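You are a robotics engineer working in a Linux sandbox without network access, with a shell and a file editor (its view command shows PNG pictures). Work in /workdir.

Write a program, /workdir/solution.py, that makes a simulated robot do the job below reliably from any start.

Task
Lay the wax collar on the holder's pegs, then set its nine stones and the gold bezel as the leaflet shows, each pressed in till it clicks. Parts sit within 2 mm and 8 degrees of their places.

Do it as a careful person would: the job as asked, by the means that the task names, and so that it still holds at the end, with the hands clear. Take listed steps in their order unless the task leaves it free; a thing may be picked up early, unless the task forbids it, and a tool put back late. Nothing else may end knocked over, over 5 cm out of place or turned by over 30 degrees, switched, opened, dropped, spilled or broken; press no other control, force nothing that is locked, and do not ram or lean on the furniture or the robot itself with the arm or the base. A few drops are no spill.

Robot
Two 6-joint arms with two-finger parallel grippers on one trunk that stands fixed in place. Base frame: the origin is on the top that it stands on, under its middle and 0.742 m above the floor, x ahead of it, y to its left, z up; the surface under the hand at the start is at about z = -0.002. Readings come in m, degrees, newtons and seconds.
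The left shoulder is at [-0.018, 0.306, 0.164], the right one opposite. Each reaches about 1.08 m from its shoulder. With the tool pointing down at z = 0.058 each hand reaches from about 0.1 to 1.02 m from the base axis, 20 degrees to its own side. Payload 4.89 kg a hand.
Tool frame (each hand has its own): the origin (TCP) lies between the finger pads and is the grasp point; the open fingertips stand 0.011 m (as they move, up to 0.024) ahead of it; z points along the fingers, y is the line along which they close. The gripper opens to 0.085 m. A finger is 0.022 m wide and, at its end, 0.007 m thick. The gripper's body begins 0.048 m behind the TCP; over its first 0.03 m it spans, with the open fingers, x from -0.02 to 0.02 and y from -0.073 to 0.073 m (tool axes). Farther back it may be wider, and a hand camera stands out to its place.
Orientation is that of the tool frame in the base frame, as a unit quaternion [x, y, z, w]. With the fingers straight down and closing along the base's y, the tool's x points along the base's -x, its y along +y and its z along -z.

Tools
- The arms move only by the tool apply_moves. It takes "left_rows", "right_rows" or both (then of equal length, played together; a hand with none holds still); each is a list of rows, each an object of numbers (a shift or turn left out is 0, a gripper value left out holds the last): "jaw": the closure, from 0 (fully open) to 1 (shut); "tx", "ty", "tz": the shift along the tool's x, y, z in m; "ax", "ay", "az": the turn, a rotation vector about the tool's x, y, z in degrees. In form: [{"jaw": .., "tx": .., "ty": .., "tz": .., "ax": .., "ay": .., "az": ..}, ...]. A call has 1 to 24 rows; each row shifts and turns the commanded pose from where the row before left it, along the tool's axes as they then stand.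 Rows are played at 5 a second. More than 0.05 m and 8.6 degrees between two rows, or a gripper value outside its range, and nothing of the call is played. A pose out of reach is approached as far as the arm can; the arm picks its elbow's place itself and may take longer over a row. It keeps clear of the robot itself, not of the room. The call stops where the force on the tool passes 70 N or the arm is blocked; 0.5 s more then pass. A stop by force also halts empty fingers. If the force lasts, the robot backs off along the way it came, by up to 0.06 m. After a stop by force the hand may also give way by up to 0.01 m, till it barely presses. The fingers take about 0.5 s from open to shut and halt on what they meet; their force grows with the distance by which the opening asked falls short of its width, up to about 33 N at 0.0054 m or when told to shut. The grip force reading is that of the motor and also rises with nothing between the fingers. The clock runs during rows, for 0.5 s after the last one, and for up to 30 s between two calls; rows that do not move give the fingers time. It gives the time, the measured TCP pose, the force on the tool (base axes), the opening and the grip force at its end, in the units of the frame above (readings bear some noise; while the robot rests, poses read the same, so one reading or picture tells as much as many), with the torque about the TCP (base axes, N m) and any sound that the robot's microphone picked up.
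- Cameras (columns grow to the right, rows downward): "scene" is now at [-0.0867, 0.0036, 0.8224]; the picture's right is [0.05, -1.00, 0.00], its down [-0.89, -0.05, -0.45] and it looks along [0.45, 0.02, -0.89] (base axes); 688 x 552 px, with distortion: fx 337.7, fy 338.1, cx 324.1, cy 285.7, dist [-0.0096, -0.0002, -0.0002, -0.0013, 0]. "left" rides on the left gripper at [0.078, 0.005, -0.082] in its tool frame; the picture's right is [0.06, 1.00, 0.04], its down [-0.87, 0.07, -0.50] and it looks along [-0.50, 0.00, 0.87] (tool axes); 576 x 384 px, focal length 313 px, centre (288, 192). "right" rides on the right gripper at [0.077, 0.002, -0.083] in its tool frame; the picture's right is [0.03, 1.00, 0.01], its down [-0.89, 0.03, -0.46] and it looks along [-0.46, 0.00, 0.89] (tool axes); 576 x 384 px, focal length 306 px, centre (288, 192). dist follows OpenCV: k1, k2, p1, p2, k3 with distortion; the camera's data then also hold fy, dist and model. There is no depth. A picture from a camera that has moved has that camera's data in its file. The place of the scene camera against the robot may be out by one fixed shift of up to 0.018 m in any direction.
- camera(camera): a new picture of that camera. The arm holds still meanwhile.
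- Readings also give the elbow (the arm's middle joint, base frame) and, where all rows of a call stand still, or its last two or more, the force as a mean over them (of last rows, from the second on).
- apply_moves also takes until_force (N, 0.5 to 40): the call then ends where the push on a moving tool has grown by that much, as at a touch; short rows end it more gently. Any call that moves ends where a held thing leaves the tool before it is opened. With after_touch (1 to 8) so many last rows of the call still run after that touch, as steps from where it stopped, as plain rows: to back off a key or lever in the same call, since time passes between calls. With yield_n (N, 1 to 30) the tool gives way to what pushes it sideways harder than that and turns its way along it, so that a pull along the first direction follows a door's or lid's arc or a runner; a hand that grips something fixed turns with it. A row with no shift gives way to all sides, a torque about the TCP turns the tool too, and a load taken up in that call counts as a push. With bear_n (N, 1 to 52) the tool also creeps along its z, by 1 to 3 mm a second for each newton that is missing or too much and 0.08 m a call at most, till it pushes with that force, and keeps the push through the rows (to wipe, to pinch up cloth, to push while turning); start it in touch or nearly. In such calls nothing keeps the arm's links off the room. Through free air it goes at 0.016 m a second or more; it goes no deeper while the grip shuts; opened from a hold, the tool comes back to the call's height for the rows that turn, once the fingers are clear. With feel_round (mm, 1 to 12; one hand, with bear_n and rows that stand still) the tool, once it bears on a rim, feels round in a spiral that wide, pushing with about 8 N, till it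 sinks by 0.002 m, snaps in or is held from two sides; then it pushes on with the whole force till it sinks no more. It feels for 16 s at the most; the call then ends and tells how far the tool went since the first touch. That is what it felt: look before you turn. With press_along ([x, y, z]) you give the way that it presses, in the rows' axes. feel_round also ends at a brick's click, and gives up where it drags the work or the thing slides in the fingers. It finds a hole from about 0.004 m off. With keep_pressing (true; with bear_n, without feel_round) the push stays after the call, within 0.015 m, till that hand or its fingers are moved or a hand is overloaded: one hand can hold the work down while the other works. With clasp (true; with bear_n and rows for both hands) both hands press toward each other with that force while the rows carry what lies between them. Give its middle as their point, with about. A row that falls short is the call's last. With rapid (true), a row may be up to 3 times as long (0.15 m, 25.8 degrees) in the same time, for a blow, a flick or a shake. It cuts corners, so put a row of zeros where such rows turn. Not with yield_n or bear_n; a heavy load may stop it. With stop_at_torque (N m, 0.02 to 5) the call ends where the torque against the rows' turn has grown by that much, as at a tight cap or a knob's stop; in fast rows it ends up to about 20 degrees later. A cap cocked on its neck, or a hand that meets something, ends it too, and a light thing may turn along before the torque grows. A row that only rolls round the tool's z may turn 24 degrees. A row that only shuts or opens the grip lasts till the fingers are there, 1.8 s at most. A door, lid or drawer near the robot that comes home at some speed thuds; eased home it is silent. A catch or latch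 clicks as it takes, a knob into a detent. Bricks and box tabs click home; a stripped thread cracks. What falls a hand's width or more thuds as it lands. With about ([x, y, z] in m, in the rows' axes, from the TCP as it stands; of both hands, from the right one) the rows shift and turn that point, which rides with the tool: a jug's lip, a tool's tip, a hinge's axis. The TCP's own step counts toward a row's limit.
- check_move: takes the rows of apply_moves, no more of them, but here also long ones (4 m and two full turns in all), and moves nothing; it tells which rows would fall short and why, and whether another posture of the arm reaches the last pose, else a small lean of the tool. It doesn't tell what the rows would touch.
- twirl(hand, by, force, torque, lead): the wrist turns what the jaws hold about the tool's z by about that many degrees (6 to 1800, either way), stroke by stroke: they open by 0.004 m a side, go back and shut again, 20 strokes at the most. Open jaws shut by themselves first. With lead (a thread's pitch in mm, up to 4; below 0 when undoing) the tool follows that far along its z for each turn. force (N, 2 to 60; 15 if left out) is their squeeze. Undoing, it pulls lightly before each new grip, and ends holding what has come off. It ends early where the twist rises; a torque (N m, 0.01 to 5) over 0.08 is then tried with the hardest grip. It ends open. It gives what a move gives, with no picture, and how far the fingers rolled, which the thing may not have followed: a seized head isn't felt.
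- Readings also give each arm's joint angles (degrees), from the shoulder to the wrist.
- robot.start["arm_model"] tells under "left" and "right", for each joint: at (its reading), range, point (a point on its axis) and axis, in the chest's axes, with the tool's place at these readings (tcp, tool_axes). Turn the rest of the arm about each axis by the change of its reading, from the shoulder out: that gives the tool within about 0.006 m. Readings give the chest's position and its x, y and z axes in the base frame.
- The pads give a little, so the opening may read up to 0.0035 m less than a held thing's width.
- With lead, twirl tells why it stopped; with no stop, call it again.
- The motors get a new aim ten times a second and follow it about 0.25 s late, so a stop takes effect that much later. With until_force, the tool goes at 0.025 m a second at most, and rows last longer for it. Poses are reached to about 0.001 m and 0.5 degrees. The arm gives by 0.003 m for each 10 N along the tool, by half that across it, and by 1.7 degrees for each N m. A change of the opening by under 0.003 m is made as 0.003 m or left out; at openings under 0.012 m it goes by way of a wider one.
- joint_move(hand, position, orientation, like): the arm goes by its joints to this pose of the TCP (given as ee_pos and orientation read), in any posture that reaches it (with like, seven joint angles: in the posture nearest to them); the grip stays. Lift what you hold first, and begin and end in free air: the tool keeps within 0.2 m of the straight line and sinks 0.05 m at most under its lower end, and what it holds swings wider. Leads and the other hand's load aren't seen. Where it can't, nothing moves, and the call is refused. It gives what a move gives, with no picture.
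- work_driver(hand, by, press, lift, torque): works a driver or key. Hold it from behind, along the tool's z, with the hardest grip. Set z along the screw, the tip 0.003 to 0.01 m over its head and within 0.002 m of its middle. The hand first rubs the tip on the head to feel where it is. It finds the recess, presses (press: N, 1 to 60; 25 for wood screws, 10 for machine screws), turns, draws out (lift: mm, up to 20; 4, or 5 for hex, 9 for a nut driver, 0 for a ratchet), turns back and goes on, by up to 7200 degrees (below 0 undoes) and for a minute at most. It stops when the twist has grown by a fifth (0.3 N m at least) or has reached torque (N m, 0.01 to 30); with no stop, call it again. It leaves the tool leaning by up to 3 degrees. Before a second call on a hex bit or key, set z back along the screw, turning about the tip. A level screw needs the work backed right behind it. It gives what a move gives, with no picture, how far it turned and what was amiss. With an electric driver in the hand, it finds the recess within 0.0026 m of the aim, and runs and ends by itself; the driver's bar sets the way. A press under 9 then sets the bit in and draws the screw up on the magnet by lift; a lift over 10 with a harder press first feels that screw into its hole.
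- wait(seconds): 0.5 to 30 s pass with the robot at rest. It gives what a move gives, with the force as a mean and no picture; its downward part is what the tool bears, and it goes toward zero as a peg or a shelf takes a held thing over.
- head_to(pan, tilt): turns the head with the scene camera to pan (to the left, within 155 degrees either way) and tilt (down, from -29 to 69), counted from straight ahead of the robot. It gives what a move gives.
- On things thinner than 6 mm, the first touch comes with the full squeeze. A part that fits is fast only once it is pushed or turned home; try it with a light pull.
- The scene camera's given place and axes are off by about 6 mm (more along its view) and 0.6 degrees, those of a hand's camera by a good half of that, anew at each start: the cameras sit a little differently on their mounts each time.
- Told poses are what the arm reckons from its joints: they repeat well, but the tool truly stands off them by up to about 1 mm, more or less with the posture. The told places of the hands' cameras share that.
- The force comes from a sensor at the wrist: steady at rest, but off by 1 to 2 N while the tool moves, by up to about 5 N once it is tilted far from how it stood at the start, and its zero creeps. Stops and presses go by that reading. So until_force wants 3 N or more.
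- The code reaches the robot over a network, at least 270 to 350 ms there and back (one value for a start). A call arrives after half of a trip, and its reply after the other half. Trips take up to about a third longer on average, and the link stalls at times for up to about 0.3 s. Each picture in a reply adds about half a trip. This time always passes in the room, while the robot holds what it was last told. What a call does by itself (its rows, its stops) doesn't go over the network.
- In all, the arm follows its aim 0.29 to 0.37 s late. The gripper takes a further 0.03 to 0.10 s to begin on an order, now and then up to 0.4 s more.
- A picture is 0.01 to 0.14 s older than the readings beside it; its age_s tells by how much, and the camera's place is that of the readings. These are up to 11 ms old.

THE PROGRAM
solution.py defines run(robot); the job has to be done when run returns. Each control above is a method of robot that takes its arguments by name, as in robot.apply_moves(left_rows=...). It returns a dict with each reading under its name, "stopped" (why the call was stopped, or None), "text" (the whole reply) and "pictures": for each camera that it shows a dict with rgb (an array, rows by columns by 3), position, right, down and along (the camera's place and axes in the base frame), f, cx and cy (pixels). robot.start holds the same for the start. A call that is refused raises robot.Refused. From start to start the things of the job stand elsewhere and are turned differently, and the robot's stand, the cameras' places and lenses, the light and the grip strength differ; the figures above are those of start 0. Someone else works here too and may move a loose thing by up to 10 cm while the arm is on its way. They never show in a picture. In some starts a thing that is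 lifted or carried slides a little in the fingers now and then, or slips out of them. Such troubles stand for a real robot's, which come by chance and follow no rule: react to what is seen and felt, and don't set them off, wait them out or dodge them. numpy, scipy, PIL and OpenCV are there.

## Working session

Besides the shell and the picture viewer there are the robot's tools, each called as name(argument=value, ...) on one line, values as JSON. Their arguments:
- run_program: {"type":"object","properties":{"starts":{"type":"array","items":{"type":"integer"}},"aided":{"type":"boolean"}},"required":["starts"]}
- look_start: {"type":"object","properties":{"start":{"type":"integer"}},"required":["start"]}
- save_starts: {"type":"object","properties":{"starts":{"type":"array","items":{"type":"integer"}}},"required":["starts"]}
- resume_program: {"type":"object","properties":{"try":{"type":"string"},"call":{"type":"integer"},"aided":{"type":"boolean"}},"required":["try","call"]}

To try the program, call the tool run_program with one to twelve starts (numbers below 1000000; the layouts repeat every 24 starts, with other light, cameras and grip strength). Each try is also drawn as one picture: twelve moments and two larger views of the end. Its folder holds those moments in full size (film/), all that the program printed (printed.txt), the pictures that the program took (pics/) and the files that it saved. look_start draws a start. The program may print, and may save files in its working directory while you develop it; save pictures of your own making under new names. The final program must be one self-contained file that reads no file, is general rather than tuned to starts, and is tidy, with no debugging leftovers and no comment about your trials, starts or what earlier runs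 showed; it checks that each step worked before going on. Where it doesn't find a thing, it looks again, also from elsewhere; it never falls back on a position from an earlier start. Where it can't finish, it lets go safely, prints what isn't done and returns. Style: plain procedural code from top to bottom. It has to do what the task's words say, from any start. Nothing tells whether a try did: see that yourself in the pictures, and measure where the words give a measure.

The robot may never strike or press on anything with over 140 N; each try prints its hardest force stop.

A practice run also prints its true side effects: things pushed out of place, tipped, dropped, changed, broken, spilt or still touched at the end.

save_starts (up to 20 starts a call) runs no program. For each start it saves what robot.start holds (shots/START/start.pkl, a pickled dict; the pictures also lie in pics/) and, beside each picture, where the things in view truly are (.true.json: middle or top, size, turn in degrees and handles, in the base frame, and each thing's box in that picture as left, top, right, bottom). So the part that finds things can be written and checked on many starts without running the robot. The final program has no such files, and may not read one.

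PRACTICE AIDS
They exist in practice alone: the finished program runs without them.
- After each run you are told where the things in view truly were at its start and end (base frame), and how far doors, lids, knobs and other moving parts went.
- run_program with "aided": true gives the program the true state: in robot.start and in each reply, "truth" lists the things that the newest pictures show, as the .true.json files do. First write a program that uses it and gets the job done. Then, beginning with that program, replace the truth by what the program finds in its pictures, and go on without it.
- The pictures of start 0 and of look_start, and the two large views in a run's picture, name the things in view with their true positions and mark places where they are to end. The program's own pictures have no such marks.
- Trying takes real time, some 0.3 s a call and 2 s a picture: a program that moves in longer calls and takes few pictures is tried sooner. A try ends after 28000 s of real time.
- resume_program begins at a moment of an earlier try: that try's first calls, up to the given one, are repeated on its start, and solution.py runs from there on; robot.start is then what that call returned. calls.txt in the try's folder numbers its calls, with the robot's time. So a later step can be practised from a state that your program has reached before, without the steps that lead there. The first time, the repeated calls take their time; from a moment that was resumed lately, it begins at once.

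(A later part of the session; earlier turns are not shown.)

```bash
cd /workdir && ls shots/5 shots/5/pics; python3 -c "
import pickle, numpy as np
s=pickle.load(open('shots/0/start.pkl','rb'))
for k,v in s.items():
    if k=='pictures':
        for c,p in v.items():
            print(c,{a:(b if a!='rgb' else b.shape) for a,b in p.items()})
    else: print(k, repr(v))
s=pickle.load(open('shots/5/start.pkl','rb'))
print(s.keys()); print(s.get('text'))
"
python3 - <<'E'
import json,glob
for i in range(20):
    try: t=json.load(open(f'/workdir/shots/{i}/pics/000_scene.true.json'))
    except Exception as e: print(i,e); continue
    print('---',i)
    for th in t['things']:
        print('  ',th['name'],th['centre'],th['size'],th['yaw'],th['tilt'],th['foot_top_z'],{k:v for k,v in th.items() if k not in('name','centre','size','yaw','tilt','foot_top_z','box')} or '')
E
```

```text
shots/5:
pics
start.pkl

shots/5/pics:
000_left.json
000_left.png
000_right.json
000_right.png
000_scene.json
000_scene.png
stopped None
text 'clock: 0.0\nleft_ee_pos: [0.474, -0.0285, 0.2914]\nleft_orientation: [0.0, 1.0, 0.0, 0.0]\nleft_ft_force: [0.0, 0.0, 0.0]\nleft_wrist_torque: [0.0, 0.0, 0.0]\nleft_opening: 0.0853\nleft_gripper_force: 0.0\nleft_joint angles: [34.6, 14.4, 0.0, 81.8, 96.2, 90.0, 34.6]\nleft_elbow: [0.143, 0.354, 0.5761]\nright_ee_pos: [0.4639, -0.425, 0.3346]\nright_orientation: [0.001, 1.0, 0.0, 0.001]\nright_ft_force: [0.0, 0.0, 0.0]\nright_wrist_torque: [0.0, 0.0, 0.0]\nright_opening: 0.0853\nright_gripper_force: 0.0\nright_joint angles: [-20.1, -15.2, 0.0, 104.8, 89.7, 90.0, -20.0]\nright_elbow: [-0.0418, -0.3751, 0.5741]\nchest position: [0.0001, 0.0001, 0.1641]\nchest axes: [[1.0, 0.0002, 0.0], [-0.0002, 1.0, 0.0], [0.0, 0.0, 1.0]]\nhead pan, tilt: [2.9, 63.4]'
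clock 0.0
left_ee_pos [0.474, -0.0285, 0.2914]
left_orientation [0.0, 1.0, 0.0, 0.0]
left_ft_force [0.0, 0.0, 0.0]
left_wrist_torque [0.0, 0.0, 0.0]
left_opening 0.0853
left_gripper_force 0.0
left_joint angles [34.6, 14.4, 0.0, 81.8, 96.2, 90.0, 34.6]
left_elbow [0.143, 0.354, 0.5761]
right_ee_pos [0.4639, -0.425, 0.3346]
right_orientation [0.001, 1.0, 0.0, 0.001]
right_ft_force [0.0, 0.0, 0.0]
right_wrist_torque [0.0, 0.0, 0.0]
right_opening 0.0853
right_gripper_force 0.0
right_joint angles [-20.1, -15.2, 0.0, 104.8, 89.7, 90.0, -20.0]
right_elbow [-0.0418, -0.3751, 0.5741]
chest position [0.0001, 0.0001, 0.1641]
chest axes [[1.0, 0.0002, 0.0], [-0.0002, 1.0, 0.0], [0.0, 0.0, 1.0]]
head pan, tilt [2.9, 63.4]
scene {'position': array([-0.0867,  0.0036,  0.8224]), 'right': array([ 0.0507, -0.9987,  0.    ]), 'down': array([-0.8929, -0.0453, -0.448 ]), 'along': array([ 0.4474,  0.0227, -0.8941]), 'f': 337.7, 'cx': 324.1, 'cy': 285.7, 'fy': 338.1, 'dist': array([-0.0096, -0.0002, -0.0002, -0.0013,  0.    ]), 'model': 'radial', 'age_s': 0.022, 'rgb': (552, 688, 3)}
right {'position': array([ 0.3858, -0.4232,  0.4167]), 'right': array([-0.0235,  0.9996, -0.0117]), 'down': array([0.8861, 0.0263, 0.4628]), 'along': array([ 4.629e-01,  6.000e-04, -8.864e-01]), 'f': 306.1, 'cx': 288.0, 'cy': 192.0, 'age_s': 0.029, 'rgb': (384, 576, 3)}
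left {'position': array([ 0.3957, -0.0238,  0.3748]), 'right': array([-0.0576,  0.9977, -0.0358]), 'down': array([0.8649, 0.0678, 0.4975]), 'along': array([ 0.4987, -0.0024, -0.8668]), 'f': 313.2, 'cx': 288.0, 'cy': 192.0, 'age_s': 0.048, 'rgb': (384, 576, 3)}
arm_model {'left': {'at': [34.62, 14.4, 0.0, 81.77, 96.19, 90.0, 34.63], 'range': [[-170.0, 170.0], [-95.0, 112.0], [0.0, 0.0], [2.0, 164.0], [-66.0, 273.0], [-170.0, 170.0], [-175.0, 175.0]], 'point': [[0.06, 0.42, 0.0], [-0.0184, 0.3064, 0.0], [-0.0184, 0.3064, 0.0], [0.143, 0.3542, 0.4117], [0.4637, 0.1328, 0.3696], [0.3916, 0.0283, 0.3696], [0.4739, -0.0285, 0.2696]], 'axis': [[0.0, 0.0, -1.0], [0.5681, 0.823, 0.0], [0.0, 0.0, 0.0], [0.5681, 0.823, 0.0], [-0.5681, -0.823, 0.0], [0.823, -0.5681, 0.0004], [-0.0004, 0.0002, 1.0]], 'slides': [False, False, False, False, False, False, False], 'tcp': [0.474, -0.0286, 0.1276], 'tool_axes': [[-1.0, -0.0002, -0.0004], [-0.0002, 1.0, -0.0002], [0.0004, -0.0002, -1.0]]}, 'right': {'at': [-20.12, -15.21, 0.0, 104.83, 89.71, 89.97, -20.04], 'range': [[-170.0, 170.0], [-95.0, 112.0], [0.0, 0.0], [2.0, 164.0], [-66.0, 273.0], [-170.0, 170.0], [-175.0, 175.0]], 'point': [[0.06, -0.42, 0.0], [0.1075, -0.2904, 0.0], [0.1075, -0.2904, 0.0], [-0.0423, -0.3751, 0.4102], [0.3258, -0.5099, 0.4127], [0.3695, -0.3907, 0.4127], [0.4635, -0.4251, 0.3128]], 'axis': [[0.0, 0.0, 1.0], [0.344, 0.939, 0.0], [0.0, 0.0, 0.0], [0.344, 0.939, 0.0], [-0.344, -0.939, 0.0], [-0.939, 0.344, -0.0014], [0.0015, 0.0001, -1.0]], 'slides': [False, False, False, False, False, False, False], 'tcp': [0.4637, -0.4251, 0.1708], 'tool_axes': [[-1.0, 0.0014, -0.0015], [0.0014, 1.0, 0.0001], [0.0015, 0.0001, -1.0]]}}
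dict_keys(['stopped', 'text', 'clock', 'left_ee_pos', 'left_orientation', 'left_ft_force', 'left_wrist_torque', 'left_opening', 'left_gripper_force', 'left_joint angles', 'left_elbow', 'right_ee_pos', 'right_orientation', 'right_ft_force', 'right_wrist_torque', 'right_opening', 'right_gripper_force', 'right_joint angles', 'right_elbow', 'chest position', 'chest axes', 'pictures', 'arm_model'])
clock: 0.0
left_ee_pos: [0.5323, 0.1784, 0.2699]
left_orientation: [0.0, 1.0, -0.001, -0.001]
left_ft_force: [0.0, 0.0, 0.0]
left_wrist_torque: [0.0, 0.0, 0.0]
left_opening: 0.0853
left_gripper_force: 0.0
left_joint angles: [12.4, 3.9, 0.0, 97.3, 101.1, 89.9, 12.4]
left_elbow: [0.087, 0.4071, 0.588]
right_ee_pos: [0.5265, -0.1933, 0.2586]
right_orientation: [0.0, 1.0, 0.0, 0.0]
right_ft_force: [0.0, 0.0, 0.0]
right_wrist_torque: [0.0, 0.0, 0.0]
right_opening: 0.0853
right_gripper_force: 0.0
right_joint angles: [10.9, 2.6, 0.0, 100.4, 102.9, 90.0, 10.9]
right_elbow: [0.0769, -0.41, 0.5889]
chest position: [-0.0, 0.0, 0.1641]
chest axes: [[1.0, 0.0, 0.0], [0.0, 1.0, 0.0], [0.0, 0.0, 1.0]]
--- 0
   wax collar model [0.194, 0.22, 0.015] [0.189, 0.1, 0.007] -87.0 0 [0.012, 0.018] 
   large oval stone [0.338, -0.301, 0.01] [0.018, 0.025, 0.012] 32.0 0 [0.004, 0.016] 
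   square stone [0.198, -0.231, 0.003] [0.014, 0.014, 0.01] -154.0 0 [-0.002, 0.009] 
   square stone [0.449, -0.284, 0.003] [0.014, 0.014, 0.01] -54.0 0 [-0.002, 0.009] 
   small oval stone [0.209, -0.11, 0.003] [0.012, 0.016, 0.01] 107.0 0 [-0.002, 0.009] 
   small oval stone [0.128, -0.207, 0.003] [0.012, 0.016, 0.01] -35.0 0 [-0.002, 0.009] 
   round stone [0.421, -0.243, 0.003] [0.013, 0.013, 0.01] -153.0 0 [-0.002, 0.009] 
   small round stone [0.429, -0.12, 0.003] [0.011, 0.011, 0.01] -3.0 0 [-0.002, 0.009] 
   beaded bezel [0.564, -0.302, 0.002] [0.028, 0.035, 0.007] 96.0 0 [-0.002, 0.006] 
   leaflet [0.527, 0.138, 0.13] [0.416, 0.191, 0.263] -97.0 0 [-0.002, 0.261] 
   shellac jar [0.619, -0.39, 0.049] [0.089, 0.089, 0.101] -99.0 0 [-0.002, 0.099] 
   stone sorting board [0.318, -0.275, 0.001] [0.187, 0.139, 0.006] -84.0 0 [-0.002, 0.004] 
--- 1
   wax collar model [0.23, 0.419, 0.015] [0.19, 0.1, 0.007] -44.0 0 [0.011, 0.018] 
   large oval stone [0.338, -0.035, 0.003] [0.018, 0.025, 0.012] 125.0 0 [-0.002, 0.009] 
   square stone [0.362, -0.231, 0.008] [0.014, 0.014, 0.01] 180.0 0 [0.003, 0.014] 
   small oval stone [0.429, -0.288, 0.003] [0.012, 0.016, 0.01] 123.0 0 [-0.002, 0.008] 
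   round stone [0.32, -0.124, 0.008] [0.013, 0.013, 0.01] -19.0 0 [0.003, 0.014] 
   round stone [0.419, -0.016, 0.003] [0.013, 0.013, 0.01] -154.0 0 [-0.002, 0.008] 
   small round stone [0.403, -0.119, 0.003] [0.011, 0.011, 0.01] 135.0 0 [-0.002, 0.008] 
   beaded bezel [0.403, -0.355, 0.001] [0.028, 0.035, 0.007] -123.0 0 [-0.002, 0.005] 
   leaflet [0.571, 0.193, 0.141] [0.454, 0.208, 0.287] -85.0 0 [-0.002, 0.284] 
   shellac jar [0.674, -0.338, 0.049] [0.088, 0.088, 0.103] -64.0 0 [-0.002, 0.101] 
   stone sorting board [0.301, -0.171, 0.0] [0.197, 0.148, 0.006] -91.0 0 [-0.002, 0.003] 
--- 2
   wax collar model [0.255, 0.443, 0.016] [0.195, 0.103, 0.007] -120.0 0 [0.012, 0.019] 
   large oval stone [0.443, 0.055, 0.005] [0.019, 0.025, 0.012] 143.0 0 [-0.001, 0.011] 
   square stone [0.16, 0.199, 0.004] [0.014, 0.014, 0.011] 8.0 0 [-0.001, 0.01] 
   square stone [0.1, -0.252, 0.004] [0.014, 0.014, 0.011] -35.0 0 [-0.001, 0.01] 
   small oval stone [0.173, -0.007, 0.004] [0.012, 0.017, 0.011] 6.0 0 [-0.001, 0.01] 
   small oval stone [0.173, -0.139, 0.004] [0.012, 0.017, 0.011] 109.0 0 [-0.001, 0.01] 
   round stone [0.332, -0.011, 0.004] [0.013, 0.013, 0.011] 166.0 0 [-0.001, 0.01] 
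   round stone [0.267, -0.254, 0.004] [0.013, 0.013, 0.011] 88.0 0 [-0.001, 0.01] 
   small round stone [0.416, -0.161, 0.004] [0.011, 0.011, 0.011] -95.0 0 [-0.001, 0.01] 
   small round stone [0.317, -0.061, 0.01] [0.011, 0.011, 0.011] 40.0 0 [0.005, 0.015] 
   beaded bezel [0.109, 0.048, 0.003] [0.029, 0.036, 0.008] 120.0 0 [-0.001, 0.007] 
   leaflet [0.584, 0.214, 0.135] [0.43, 0.197, 0.271] -88.0 0 [-0.001, 0.27] 
   stone paper carton [0.598, 0.648, 0.034] [0.141, 0.095, 0.07] -128.0 0 [-0.001, 0.068] 
   model rest [0.246, 0.443, 0.006] [0.161, 0.103, 0.013] -102.0 0 [-0.001, 0.012] 
   shellac jar [0.622, -0.339, 0.047] [0.082, 0.082, 0.097] -152.0 0 [-0.001, 0.096] 
   stone sorting board [0.312, -0.139, 0.002] [0.185, 0.155, 0.006] -97.0 0 [-0.001, 0.005] 
--- 3
   wax collar model [0.321, 0.326, 0.016] [0.192, 0.102, 0.007] 110.0 0 [0.013, 0.019] 
   large oval stone [0.351, 0.044, 0.005] [0.019, 0.025, 0.012] 155.0 0 [-0.001, 0.011] 
   square stone [0.321, -0.126, 0.004] [0.014, 0.014, 0.011] -178.0 0 [-0.001, 0.01] 
   square stone [0.31, -0.273, 0.011] [0.014, 0.014, 0.011] 92.0 0 [0.006, 0.016] 
   small oval stone [0.359, -0.123, 0.004] [0.012, 0.017, 0.011] 11.0 0 [-0.001, 0.01] 
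   round stone [0.246, -0.189, 0.011] [0.013, 0.013, 0.011] -161.0 0 [0.006, 0.016] 
   round stone [0.366, -0.298, 0.004] [0.013, 0.013, 0.011] 145.0 0 [-0.001, 0.01] 
   small round stone [0.304, -0.056, 0.004] [0.011, 0.011, 0.011] 98.0 0 [-0.001, 0.01] 
   small round stone [0.013, -0.25, 0.004] [0.011, 0.011, 0.011] -10.0 0 [-0.001, 0.01] 
   beaded bezel [0.103, 0.049, 0.003] [0.029, 0.035, 0.008] 80.0 0 [-0.001, 0.007] 
   shellac jar [0.583, -0.364, 0.046] [0.082, 0.082, 0.094] -148.0 0 [-0.001, 0.094] 
   leaflet [0.523, -0.061, 0.142] [0.451, 0.207, 0.285] -89.0 0 [-0.001, 0.284] 
   talc jar [0.576, -0.766, 0.046] [0.082, 0.082, 0.094] -68.0 0 [-0.001, 0.094] 
   model rest [0.303, 0.302, 0.006] [0.155, 0.099, 0.013] -58.0 0 [-0.001, 0.013] 
--- 4
   wax collar model [0.315, 0.317, 0.009] [0.199, 0.105, 0.007] -46.0 0 [0.005, 0.012] 
   large oval stone [0.455, -0.353, -0.002] [0.019, 0.026, 0.012] 141.0 0 [-0.008, 0.004] 
   square stone [0.257, -0.181, 0.004] [0.015, 0.015, 0.011] -22.0 0 [-0.002, 0.009] 
   small oval stone [0.092, -0.002, -0.003] [0.012, 0.017, 0.011] -28.0 0 [-0.008, 0.003] 
   small oval stone [0.424, -0.172, -0.003] [0.012, 0.017, 0.011] -33.0 0 [-0.008, 0.003] 
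   round stone [0.147, -0.132, -0.003] [0.013, 0.013, 0.011] 60.0 0 [-0.008, 0.003] 
   round stone [0.41, -0.27, -0.003] [0.013, 0.013, 0.011] 89.0 0 [-0.008, 0.003] 
   small round stone [0.409, -0.219, -0.003] [0.012, 0.012, 0.011] -106.0 0 [-0.008, 0.003] 
   small round stone [0.434, 0.044, -0.003] [0.012, 0.012, 0.011] 3.0 0 [-0.008, 0.003] 
   beaded bezel [0.26, -0.35, -0.004] [0.03, 0.037, 0.008] 69.0 0 [-0.008, 0.0] 
   leaflet [0.599, 0.029, 0.126] [0.425, 0.195, 0.269] -97.0 0 [-0.008, 0.261] 
   shellac jar [0.611, -0.353, 0.045] [0.091, 0.091, 0.107] -95.0 0 [-0.008, 0.099] 
   talc jar [0.523, -0.695, 0.045] [0.091, 0.091, 0.107] -154.0 0 [-0.008, 0.099] 
5 [Errno 2] No such file or directory: '/workdir/shots/5/pics/000_scene.true.json'
--- 6
   wax collar model [0.296, 0.353, 0.016] [0.194, 0.103, 0.007] -140.0 0 [0.013, 0.02] 
   large oval stone [0.176, -0.126, 0.012] [0.019, 0.025, 0.012] -148.0 0 [0.006, 0.018] 
   square stone [0.419, -0.353, 0.005] [0.014, 0.014, 0.011] 7.0 0 [0.0, 0.01] 
   square stone [0.078, -0.202, 0.005] [0.014, 0.014, 0.011] -171.0 0 [0.0, 0.01] 
   small oval stone [0.096, -0.259, 0.005] [0.012, 0.017, 0.011] -1.0 0 [0.0, 0.01] 
   small oval stone [0.359, -0.047, 0.005] [0.012, 0.017, 0.011] -58.0 0 [0.0, 0.01] 
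   round stone [0.218, -0.245, 0.011] [0.013, 0.013, 0.011] -83.0 0 [0.006, 0.017] 
   round stone [0.421, -0.184, 0.005] [0.013, 0.013, 0.011] -23.0 0 [0.0, 0.01] 
   small round stone [0.275, -0.092, 0.011] [0.011, 0.011, 0.011] 101.0 0 [0.006, 0.017] 
   small round stone [0.35, -0.257, 0.005] [0.011, 0.011, 0.011] 19.0 0 [0.0, 0.01] 
   beaded bezel [0.12, -0.048, 0.004] [0.029, 0.036, 0.008] -40.0 0 [0.0, 0.007] 
   leaflet [0.521, 0.128, 0.138] [0.439, 0.201, 0.277] -99.0 0 [0.0, 0.277] 
   shellac jar [0.526, -0.362, 0.051] [0.086, 0.086, 0.103] -76.0 0 [0.0, 0.102] 
   talc jar [0.521, -0.667, 0.051] [0.086, 0.086, 0.103] -90.0 0 [0.0, 0.102] 
   stone sorting board [0.243, -0.171, 0.003] [0.179, 0.153, 0.006] -92.0 0 [0.0, 0.006] 
--- 7
   wax collar model [0.284, 0.33, 0.008] [0.199, 0.105, 0.007] -65.0 0 [0.005, 0.011] 
   large oval stone [0.078, 0.042, -0.002] [0.019, 0.026, 0.012] 146.0 0 [-0.008, 0.004] 
   square stone [0.123, 0.118, -0.003] [0.015, 0.015, 0.011] -150.0 0 [-0.008, 0.002] 
   square stone [0.249, -0.391, -0.003] [0.015, 0.015, 0.011] -151.0 0 [-0.008, 0.002] 
   small oval stone [0.393, 0.174, -0.003] [0.012, 0.017, 0.011] 33.0 0 [-0.008, 0.002] 
   small oval stone [0.124, -0.026, -0.003] [0.012, 0.017, 0.011] -49.0 0 [-0.008, 0.002] 
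   round stone [0.311, -0.145, -0.003] [0.013, 0.013, 0.011] 121.0 0 [-0.008, 0.002] 
   round stone [0.169, -0.049, -0.003] [0.013, 0.013, 0.011] -152.0 0 [-0.008, 0.002] 
   small round stone [0.333, -0.38, -0.003] [0.012, 0.012, 0.011] 116.0 0 [-0.008, 0.002] 
   small round stone [0.291, -0.073, -0.003] [0.012, 0.012, 0.011] 2.0 0 [-0.008, 0.002] 
   beaded bezel [0.138, -0.164, 0.001] [0.03, 0.037, 0.008] -58.0 0 [-0.003, 0.005] 
   shellac jar [0.555, -0.369, 0.039] [0.092, 0.092, 0.094] -137.0 0 [-0.008, 0.086] 
   leaflet [0.516, 0.017, 0.134] [0.452, 0.207, 0.286] -96.0 0 [-0.008, 0.277] 
   model rest [0.28, 0.328, -0.002] [0.153, 0.098, 0.013] -70.0 0 [-0.008, 0.005] 
   stone paper carton [0.583, 0.554, 0.029] [0.121, 0.083, 0.075] -49.0 0 [-0.008, 0.067] 
--- 8
   wax collar model [0.227, 0.285, 0.011] [0.195, 0.104, 0.007] -106.0 0 [0.008, 0.014] 
   large oval stone [0.156, 0.033, 0.001] [0.019, 0.025, 0.012] -178.0 0 [-0.005, 0.007] 
   square stone [0.389, 0.089, 0.0] [0.014, 0.014, 0.011] 44.0 0 [-0.005, 0.005] 
   square stone [0.359, -0.401, 0.0] [0.014, 0.014, 0.011] -132.0 0 [-0.005, 0.005] 
   small oval stone [0.315, -0.12, 0.0] [0.012, 0.017, 0.011] -171.0 0 [-0.005, 0.005] 
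   small oval stone [0.439, -0.357, 0.0] [0.012, 0.017, 0.011] -81.0 0 [-0.005, 0.005] 
   round stone [0.257, -0.284, 0.006] [0.013, 0.013, 0.011] -137.0 0 [0.001, 0.012] 
   round stone [0.413, 0.013, 0.0] [0.013, 0.013, 0.011] 163.0 0 [-0.005, 0.005] 
   small round stone [0.429, 0.087, 0.0] [0.011, 0.011, 0.011] -40.0 0 [-0.005, 0.005] 
   small round stone [0.158, -0.362, 0.006] [0.011, 0.011, 0.011] 88.0 0 [0.001, 0.012] 
   beaded bezel [0.097, -0.105, -0.002] [0.029, 0.036, 0.008] -124.0 0 [-0.005, 0.002] 
   shellac jar [0.545, -0.459, 0.048] [0.083, 0.083, 0.107] -81.0 0 [-0.005, 0.102] 
   leaflet [0.561, 0.003, 0.119] [0.392, 0.18, 0.248] -97.0 0 [-0.005, 0.242] 
   stone sorting board [0.218, -0.269, -0.002] [0.206, 0.154, 0.006] -86.0 0 [-0.005, 0.001] 
--- 9
   wax collar model [0.348, -0.254, 0.011] [0.194, 0.103, 0.007] 97.0 0 [0.007, 0.014] 
   large oval stone [0.222, -0.33, 0.0] [0.019, 0.025, 0.012] -177.0 0 [-0.006, 0.006] 
   square stone [0.352, -0.42, 0.0] [0.014, 0.014, 0.011] -139.0 0 [-0.006, 0.005] 
   square stone [0.232, -0.131, 0.0] [0.014, 0.014, 0.011] 145.0 0 [-0.006, 0.005] 
   small oval stone [0.383, 0.148, 0.0] [0.012, 0.017, 0.011] 70.0 0 [-0.006, 0.005] 
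   round stone [0.229, 0.066, 0.0] [0.013, 0.013, 0.011] 167.0 0 [-0.006, 0.005] 
   round stone [0.168, -0.273, 0.0] [0.013, 0.013, 0.011] 132.0 0 [-0.006, 0.005] 
   small round stone [0.19, 0.314, 0.006] [0.011, 0.011, 0.011] 7.0 0 [0.0, 0.011] 
   small round stone [0.416, 0.065, 0.0] [0.011, 0.011, 0.011] -10.0 0 [-0.006, 0.005] 
   beaded bezel [0.461, -0.439, -0.002] [0.029, 0.036, 0.008] 167.0 0 [-0.006, 0.002] 
   leaflet [0.584, -0.118, 0.136] [0.447, 0.205, 0.282] -85.0 0 [-0.006, 0.277] 
   shellac jar [0.676, -0.494, 0.046] [0.089, 0.089, 0.104] -107.0 0 [-0.006, 0.098] 
   model rest [0.347, -0.254, 0.001] [0.159, 0.102, 0.013] 101.0 0 [-0.006, 0.007] 
--- 10
   wax collar model [0.238, 0.4, 0.016] [0.202, 0.107, 0.007] -102.0 0 [0.013, 0.02] 
   large oval stone [0.138, 0.124, 0.005] [0.019, 0.026, 0.012] -38.0 0 [-0.001, 0.012] 
   square stone [0.074, 0.101, 0.005] [0.015, 0.015, 0.011] 157.0 0 [-0.001, 0.01] 
   square stone [0.162, 0.178, 0.005] [0.015, 0.015, 0.011] -164.0 0 [-0.001, 0.01] 
   small oval stone [0.176, 0.255, 0.005] [0.013, 0.018, 0.011] -37.0 0 [-0.001, 0.01] 
   small oval stone [0.346, -0.121, 0.005] [0.013, 0.018, 0.011] -140.0 0 [-0.001, 0.01] 
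   round stone [0.336, -0.299, 0.005] [0.014, 0.014, 0.011] -20.0 0 [-0.001, 0.01] 
   round stone [0.396, 0.08, 0.005] [0.014, 0.014, 0.011] -58.0 0 [-0.001, 0.01] 
   small round stone [0.115, 0.009, 0.005] [0.012, 0.012, 0.011] -76.0 0 [-0.001, 0.01] 
   small round stone [0.379, 0.128, 0.005] [0.012, 0.012, 0.011] 1.0 0 [-0.001, 0.01] 
   beaded bezel [0.112, -0.114, 0.003] [0.03, 0.037, 0.008] 42.0 0 [-0.001, 0.007] 
   leaflet [0.558, 0.105, 0.14] [0.446, 0.205, 0.282] -92.0 0 [-0.001, 0.281] 
   stone paper carton [0.622, 0.642, 0.036] [0.131, 0.088, 0.074] -55.0 0 [-0.001, 0.074] 
   model rest [0.235, 0.406, 0.006] [0.163, 0.105, 0.014] -115.0 0 [-0.001, 0.013] 
   stone sorting board [0.271, -0.197, 0.002] [0.193, 0.142, 0.006] -135.0 0 [-0.001, 0.005] 
   shellac jar [0.568, -0.359, 0.049] [0.091, 0.091, 0.1] -152.0 0 [-0.001, 0.099] 
--- 11
   wax collar model [0.15, 0.21, 0.016] [0.193, 0.102, 0.007] -96.0 0 [0.012, 0.019] 
   large oval stone [0.464, -0.355, 0.005] [0.019, 0.025, 0.012] -93.0 0 [-0.001, 0.011] 
   square stone [0.309, -0.27, 0.01] [0.014, 0.014, 0.011] -132.0 0 [0.005, 0.015] 
   square stone [0.126, -0.018, 0.004] [0.014, 0.014, 0.011] -44.0 0 [-0.001, 0.009] 
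   small oval stone [0.387, -0.1, 0.004] [0.012, 0.017, 0.011] -59.0 0 [-0.001, 0.009] 
   round stone [0.373, -0.351, 0.007] [0.013, 0.013, 0.011] 19.0 38 [-0.003, 0.016] 
   round stone [0.396, -0.023, 0.004] [0.013, 0.013, 0.011] -64.0 0 [-0.001, 0.009] 
   small round stone [0.49, -0.18, 0.004] [0.011, 0.011, 0.011] -140.0 0 [-0.001, 0.009] 
   beaded bezel [0.173, -0.068, 0.003] [0.029, 0.035, 0.008] 104.0 0 [-0.001, 0.007] 
   leaflet [0.552, 0.075, 0.134] [0.428, 0.196, 0.271] -82.0 0 [-0.001, 0.269] 
   shellac jar [0.623, -0.362, 0.051] [0.092, 0.092, 0.105] -40.0 0 [-0.001, 0.104] 
   talc jar [0.662, -0.701, 0.051] [0.092, 0.092, 0.105] -52.0 0 [-0.001, 0.104] 
   rubber pad [0.437, -0.822, 0.013] [0.045, 0.07, 0.007] -73.0 0 [0.01, 0.017] 
   wooden block [0.437, -0.822, 0.004] [0.033, 0.061, 0.011] -73.0 0 [-0.001, 0.01] 
   stone sorting board [0.299, -0.253, 0.002] [0.191, 0.14, 0.006] -90.0 0 [-0.001, 0.005] 
--- 12
   wax collar model [0.334, 0.238, 0.01] [0.194, 0.103, 0.007] 85.0 0 [0.007, 0.013] 
   large oval stone [0.332, -0.317, 0.005] [0.019, 0.025, 0.012] -93.0 0 [-0.001, 0.011] 
   square stone [0.201, -0.061, -0.002] [0.014, 0.014, 0.011] 119.0 0 [-0.007, 0.003] 
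   small oval stone [0.381, -0.044, -0.002] [0.012, 0.017, 0.011] -18.0 0 [-0.007, 0.003] 
   small oval stone [0.499, -0.229, -0.002] [0.012, 0.017, 0.011] 52.0 0 [-0.007, 0.003] 
   round stone [0.313, -0.415, -0.002] [0.013, 0.013, 0.011] 104.0 0 [-0.007, 0.003] 
   round stone [0.15, -0.336, -0.002] [0.013, 0.013, 0.011] 14.0 0 [-0.007, 0.003] 
   small round stone [0.357, -0.335, 0.004] [0.011, 0.011, 0.011] -164.0 0 [-0.001, 0.009] 
   small round stone [0.39, -0.1, -0.002] [0.011, 0.011, 0.011] 170.0 0 [-0.007, 0.003] 
   beaded bezel [0.334, -0.159, -0.004] [0.029, 0.036, 0.008] 152.0 0 [-0.007, 0.0] 
   leaflet [0.545, 0.039, 0.132] [0.442, 0.203, 0.279] -84.0 0 [-0.007, 0.272] 
   shellac jar [0.64, -0.521, 0.043] [0.09, 0.09, 0.1] -91.0 0 [-0.007, 0.093] 
   stone sorting board [0.291, -0.296, -0.004] [0.194, 0.142, 0.006] -85.0 0 [-0.007, -0.001] 
   model rest [0.326, 0.236, 0.0] [0.16, 0.102, 0.014] -91.0 0 [-0.007, 0.007] 
--- 13
   wax collar model [0.214, 0.294, 0.01] [0.198, 0.105, 0.007] -84.0 0 [0.006, 0.013] 
   large oval stone [0.136, 0.017, -0.001] [0.019, 0.026, 0.012] -108.0 0 [-0.007, 0.005] 
   square stone [0.352, -0.134, -0.002] [0.015, 0.015, 0.011] 158.0 0 [-0.007, 0.003] 
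   square stone [0.185, 0.023, -0.002] [0.015, 0.015, 0.011] 116.0 0 [-0.007, 0.003] 
   small oval stone [0.114, -0.108, -0.002] [0.012, 0.017, 0.011] 81.0 0 [-0.007, 0.003] 
   small oval stone [0.204, -0.045, -0.002] [0.012, 0.017, 0.011] -146.0 0 [-0.007, 0.003] 
   round stone [0.229, -0.139, -0.002] [0.013, 0.013, 0.011] -129.0 0 [-0.007, 0.003] 
   round stone [0.393, -0.127, -0.002] [0.013, 0.013, 0.011] 11.0 0 [-0.007, 0.003] 
   small round stone [0.217, -0.107, -0.002] [0.011, 0.011, 0.011] -148.0 0 [-0.007, 0.003] 
   small round stone [0.431, -0.238, -0.002] [0.011, 0.011, 0.011] 139.0 0 [-0.007, 0.003] 
   beaded bezel [0.588, -0.233, -0.003] [0.03, 0.036, 0.008] -123.0 0 [-0.007, 0.0] 
   shellac jar [0.652, -0.377, 0.041] [0.082, 0.082, 0.097] -133.0 0 [-0.007, 0.09] 
   leaflet [0.559, 0.042, 0.118] [0.396, 0.182, 0.25] -77.0 0 [-0.007, 0.243] 
   talc jar [0.663, -0.778, 0.041] [0.082, 0.082, 0.097] -80.0 0 [-0.007, 0.09] 
--- 14
   wax collar model [0.269, 0.409, 0.013] [0.196, 0.104, 0.007] -109.0 0 [0.009, 0.016] 
   large oval stone [0.443, -0.258, 0.002] [0.019, 0.025, 0.012] -174.0 0 [-0.004, 0.008] 
   square stone [0.152, 0.173, 0.001] [0.014, 0.014, 0.011] -51.0 0 [-0.004, 0.007] 
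   square stone [0.218, -0.093, 0.007] [0.014, 0.014, 0.011] 80.0 0 [0.002, 0.013] 
   small oval stone [0.424, -0.143, 0.001] [0.012, 0.017, 0.011] 123.0 0 [-0.004, 0.007] 
   small oval stone [0.38, -0.109, 0.001] [0.012, 0.017, 0.011] -154.0 0 [-0.004, 0.007] 
   round stone [0.085, -0.059, 0.001] [0.013, 0.013, 0.011] -102.0 0 [-0.004, 0.007] 
   round stone [0.155, 0.094, 0.001] [0.013, 0.013, 0.011] 79.0 0 [-0.004, 0.007] 
   small round stone [0.254, -0.305, 0.001] [0.011, 0.011, 0.011] 69.0 0 [-0.004, 0.007] 
   small round stone [0.288, -0.118, 0.007] [0.011, 0.011, 0.011] -123.0 0 [0.002, 0.013] 
   beaded bezel [0.543, -0.077, 0.0] [0.029, 0.036, 0.008] 171.0 0 [-0.004, 0.004] 
   leaflet [0.519, 0.215, 0.134] [0.436, 0.2, 0.275] -100.0 0 [-0.004, 0.271] 
   shellac jar [0.565, -0.344, 0.047] [0.08, 0.08, 0.103] -113.0 0 [-0.004, 0.099] 
   model rest [0.265, 0.411, 0.003] [0.155, 0.099, 0.013] -90.0 0 [-0.004, 0.009] 
   stone paper carton [0.599, 0.583, 0.033] [0.131, 0.085, 0.075] -109.0 0 [-0.004, 0.071] 
   stone sorting board [0.275, -0.158, -0.001] [0.193, 0.152, 0.006] -93.0 0 [-0.004, 0.002] 
--- 15
   square stone [0.359, -0.372, 0.011] [0.014, 0.014, 0.011] 35.0 0 [0.006, 0.016] 
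   square stone [0.458, -0.241, 0.005] [0.014, 0.014, 0.011] 126.0 0 [0.0, 0.011] 
   small oval stone [0.335, -0.235, 0.006] [0.012, 0.017, 0.011] -74.0 90 [0.0, 0.012] 
   small oval stone [0.464, -0.3, 0.011] [0.012, 0.017, 0.011] -100.0 0 [0.006, 0.016] 
   round stone [0.339, -0.536, 0.005] [0.013, 0.013, 0.011] 36.0 0 [0.0, 0.011] 
   round stone [0.403, -0.366, 0.011] [0.013, 0.013, 0.011] 113.0 0 [0.006, 0.016] 
   small round stone [0.331, -0.376, 0.011] [0.011, 0.011, 0.011] -180.0 0 [0.006, 0.016] 
   small round stone [0.281, -0.258, 0.005] [0.011, 0.011, 0.011] -106.0 0 [0.0, 0.011] 
   beaded bezel [0.48, -0.505, 0.004] [0.029, 0.036, 0.008] 87.0 0 [0.0, 0.008] 
   leaflet [0.508, 0.056, 0.127] [0.404, 0.185, 0.255] -81.0 0 [0.0, 0.255] 
   shellac jar [0.682, -0.52, 0.053] [0.092, 0.092, 0.106] -139.0 0 [0.0, 0.106] 
   talc jar [0.694, -0.792, 0.053] [0.092, 0.092, 0.106] -60.0 0 [0.0, 0.106] 
   stone sorting board [0.401, -0.367, 0.003] [0.177, 0.147, 0.006] -92.0 0 [0.0, 0.006] 
   rubber pad [0.445, -0.916, 0.016] [0.046, 0.072, 0.007] -92.0 0 [0.013, 0.02] 
--- 16
   wax collar model [0.219, 0.304, 0.014] [0.188, 0.099, 0.006] -171.0 0 [0.011, 0.018] 
   large oval stone [0.46, -0.411, 0.003] [0.018, 0.024, 0.012] 90.0 0 [-0.002, 0.009] 
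   square stone [0.435, -0.285, 0.003] [0.014, 0.014, 0.01] 117.0 0 [-0.002, 0.008] 
   square stone [0.367, -0.14, 0.003] [0.014, 0.014, 0.01] -90.0 0 [-0.002, 0.008] 
   small oval stone [0.186, -0.024, 0.003] [0.012, 0.016, 0.01] 0.0 0 [-0.002, 0.008] 
   round stone [0.394, -0.016, 0.003] [0.013, 0.013, 0.01] 59.0 0 [-0.002, 0.008] 
   beaded bezel [0.272, -0.315, 0.007] [0.028, 0.035, 0.007] -92.0 0 [0.003, 0.011] 
   leaflet [0.56, -0.015, 0.137] [0.442, 0.203, 0.279] -88.0 0 [-0.002, 0.277] 
   shellac jar [0.632, -0.458, 0.049] [0.092, 0.092, 0.104] -154.0 0 [-0.002, 0.101] 
   stone sorting board [0.33, -0.266, 0.001] [0.179, 0.156, 0.006] -90.0 0 [-0.002, 0.003] 
   talc jar [0.645, -0.761, 0.049] [0.092, 0.092, 0.104] -146.0 0 [-0.002, 0.101] 
--- 17
   wax collar model [0.242, 0.344, 0.013] [0.199, 0.106, 0.007] 117.0 0 [0.009, 0.016] 
   large oval stone [0.224, -0.009, 0.002] [0.019, 0.026, 0.012] -20.0 0 [-0.004, 0.008] 
   square stone [0.141, -0.143, 0.001] [0.015, 0.015, 0.011] -94.0 0 [-0.004, 0.007] 
   square stone [0.207, 0.06, 0.001] [0.015, 0.015, 0.011] -119.0 0 [-0.004, 0.007] 
   small oval stone [0.339, -0.302, 0.001] [0.013, 0.017, 0.011] 119.0 0 [-0.004, 0.007] 
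   small oval stone [0.26, -0.132, 0.001] [0.013, 0.017, 0.011] 177.0 0 [-0.004, 0.007] 
   round stone [0.429, 0.069, 0.001] [0.013, 0.013, 0.011] -141.0 0 [-0.004, 0.007] 
   small round stone [0.231, -0.263, 0.001] [0.012, 0.012, 0.011] -49.0 0 [-0.004, 0.007] 
   small round stone [0.378, -0.405, 0.001] [0.012, 0.012, 0.011] 63.0 0 [-0.004, 0.007] 
   beaded bezel [0.446, -0.071, 0.0] [0.03, 0.037, 0.008] 24.0 0 [-0.004, 0.004] 
   leaflet [0.582, 0.123, 0.138] [0.448, 0.206, 0.283] -81.0 0 [-0.004, 0.279] 
   stone sorting board [0.44, -0.267, -0.001] [0.196, 0.148, 0.006] -87.0 0 [-0.004, 0.002] 
   shellac jar [0.686, -0.296, 0.047] [0.091, 0.091, 0.102] -137.0 0 [-0.004, 0.098] 
   talc jar [0.753, -0.709, 0.047] [0.091, 0.091, 0.102] -132.0 0 [-0.004, 0.098] 
--- 18
   wax collar model [0.321, 0.337, 0.015] [0.201, 0.106, 0.007] -93.0 0 [0.012, 0.019] 
   large oval stone [0.46, -0.252, 0.004] [0.019, 0.026, 0.012] 45.0 0 [-0.002, 0.01] 
   square stone [0.366, -0.02, 0.004] [0.015, 0.015, 0.011] -86.0 0 [-0.002, 0.009] 
   square stone [0.378, -0.331, 0.004] [0.015, 0.015, 0.011] -127.0 0 [-0.002, 0.009] 
   small oval stone [0.097, -0.242, 0.004] [0.013, 0.017, 0.011] -164.0 0 [-0.002, 0.009] 
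   small oval stone [0.115, 0.107, 0.004] [0.013, 0.017, 0.011] 9.0 0 [-0.002, 0.009] 
   round stone [0.158, -0.014, 0.004] [0.014, 0.014, 0.011] 62.0 0 [-0.002, 0.009] 
   beaded bezel [0.444, -0.196, 0.002] [0.03, 0.037, 0.008] -83.0 0 [-0.002, 0.006] 
   shellac jar [0.613, -0.364, 0.048] [0.087, 0.087, 0.099] -46.0 0 [-0.002, 0.097] 
   leaflet [0.523, 0.099, 0.13] [0.418, 0.192, 0.264] -101.0 0 [-0.002, 0.262] 
   talc jar [0.568, -0.671, 0.048] [0.087, 0.087, 0.099] -70.0 0 [-0.002, 0.097] 
   stone sorting board [0.281, -0.208, 0.001] [0.188, 0.146, 0.006] -101.0 0 [-0.002, 0.004] 
--- 19
   wax collar model [0.233, 0.314, 0.01] [0.194, 0.103, 0.007] -88.0 0 [0.007, 0.014] 
   large oval stone [0.437, -0.337, -0.001] [0.019, 0.025, 0.012] -168.0 0 [-0.006, 0.005] 
   square stone [0.285, -0.259, 0.005] [0.014, 0.014, 0.011] 178.0 0 [-0.001, 0.01] 
   square stone [0.504, -0.204, -0.001] [0.014, 0.014, 0.011] 62.0 0 [-0.006, 0.004] 
   small oval stone [0.181, -0.1, -0.001] [0.012, 0.017, 0.011] -108.0 0 [-0.006, 0.004] 
   small oval stone [0.361, -0.3, 0.005] [0.012, 0.017, 0.011] -99.0 0 [-0.001, 0.01] 
   round stone [0.42, -0.416, -0.001] [0.013, 0.013, 0.011] -141.0 0 [-0.006, 0.004] 
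   round stone [0.323, -0.422, -0.001] [0.013, 0.013, 0.011] 43.0 0 [-0.006, 0.004] 
   small round stone [0.513, -0.273, -0.001] [0.011, 0.011, 0.011] 17.0 0 [-0.006, 0.004] 
   small round stone [0.429, -0.239, -0.001] [0.011, 0.011, 0.011] -4.0 0 [-0.006, 0.004] 
   beaded bezel [0.381, -0.125, -0.003] [0.029, 0.036, 0.008] 69.0 0 [-0.006, 0.001] 
   leaflet [0.517, 0.087, 0.127] [0.423, 0.194, 0.267] -83.0 0 [-0.006, 0.261] 
   shellac jar [0.635, -0.362, 0.045] [0.089, 0.089, 0.103] -149.0 0 [-0.006, 0.096] 
   stone sorting board [0.318, -0.242, -0.004] [0.177, 0.154, 0.006] -94.0 0 [-0.006, -0.001] 
   talc jar [0.654, -0.732, 0.045] [0.089, 0.089, 0.103] -141.0 0 [-0.006, 0.096] 
```

```bash
cd /workdir && mkdir -p dev view && cat > dev/mont.py <<'E'
import cv2, numpy as np, sys
def mont(files,out,cols=3,scale=1.0,crop=None,labels=None):
    ims=[]
    for i,f in enumerate(files):
        im=cv2.imread(f) if isinstance(f,str) else f.copy()
        if crop: im=im[crop[1]:crop[3],crop[0]:crop[2]]
        im=cv2.resize(im,None,fx=scale,fy=scale,interpolation=cv2.INTER_CUBIC if scale>1 else cv2.INTER_AREA)
        if labels: cv2.putText(im,str(labels[i]),(5,20),0,0.6,(0,255,255),2)
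        ims.append(im)
    H=max(i.shape[0] for i in ims);W=max(i.shape[1] for i in ims)
    ims=[cv2.copyMakeBorder(i,0,H-i.shape[0],0,W-i.shape[1],0) for i in ims]
    while len(ims)%cols: ims.append(np.zeros_like(ims[0]))
    cv2.imwrite(out,np.vstack([np.hstack(ims[i:i+cols]) for i in range(0,len(ims),cols)]))
E
cd dev && python3 -c "
from mont import *
for k in range(4):
    r=range(6*k,6*k+6)
    mont([f'../shots/{i}/pics/000_scene.png' for i in r],f'../view/sc{k}.png',3,1.0,crop=(0,40,688,500),labels=list(r))
"
```

```text
(no output)
```

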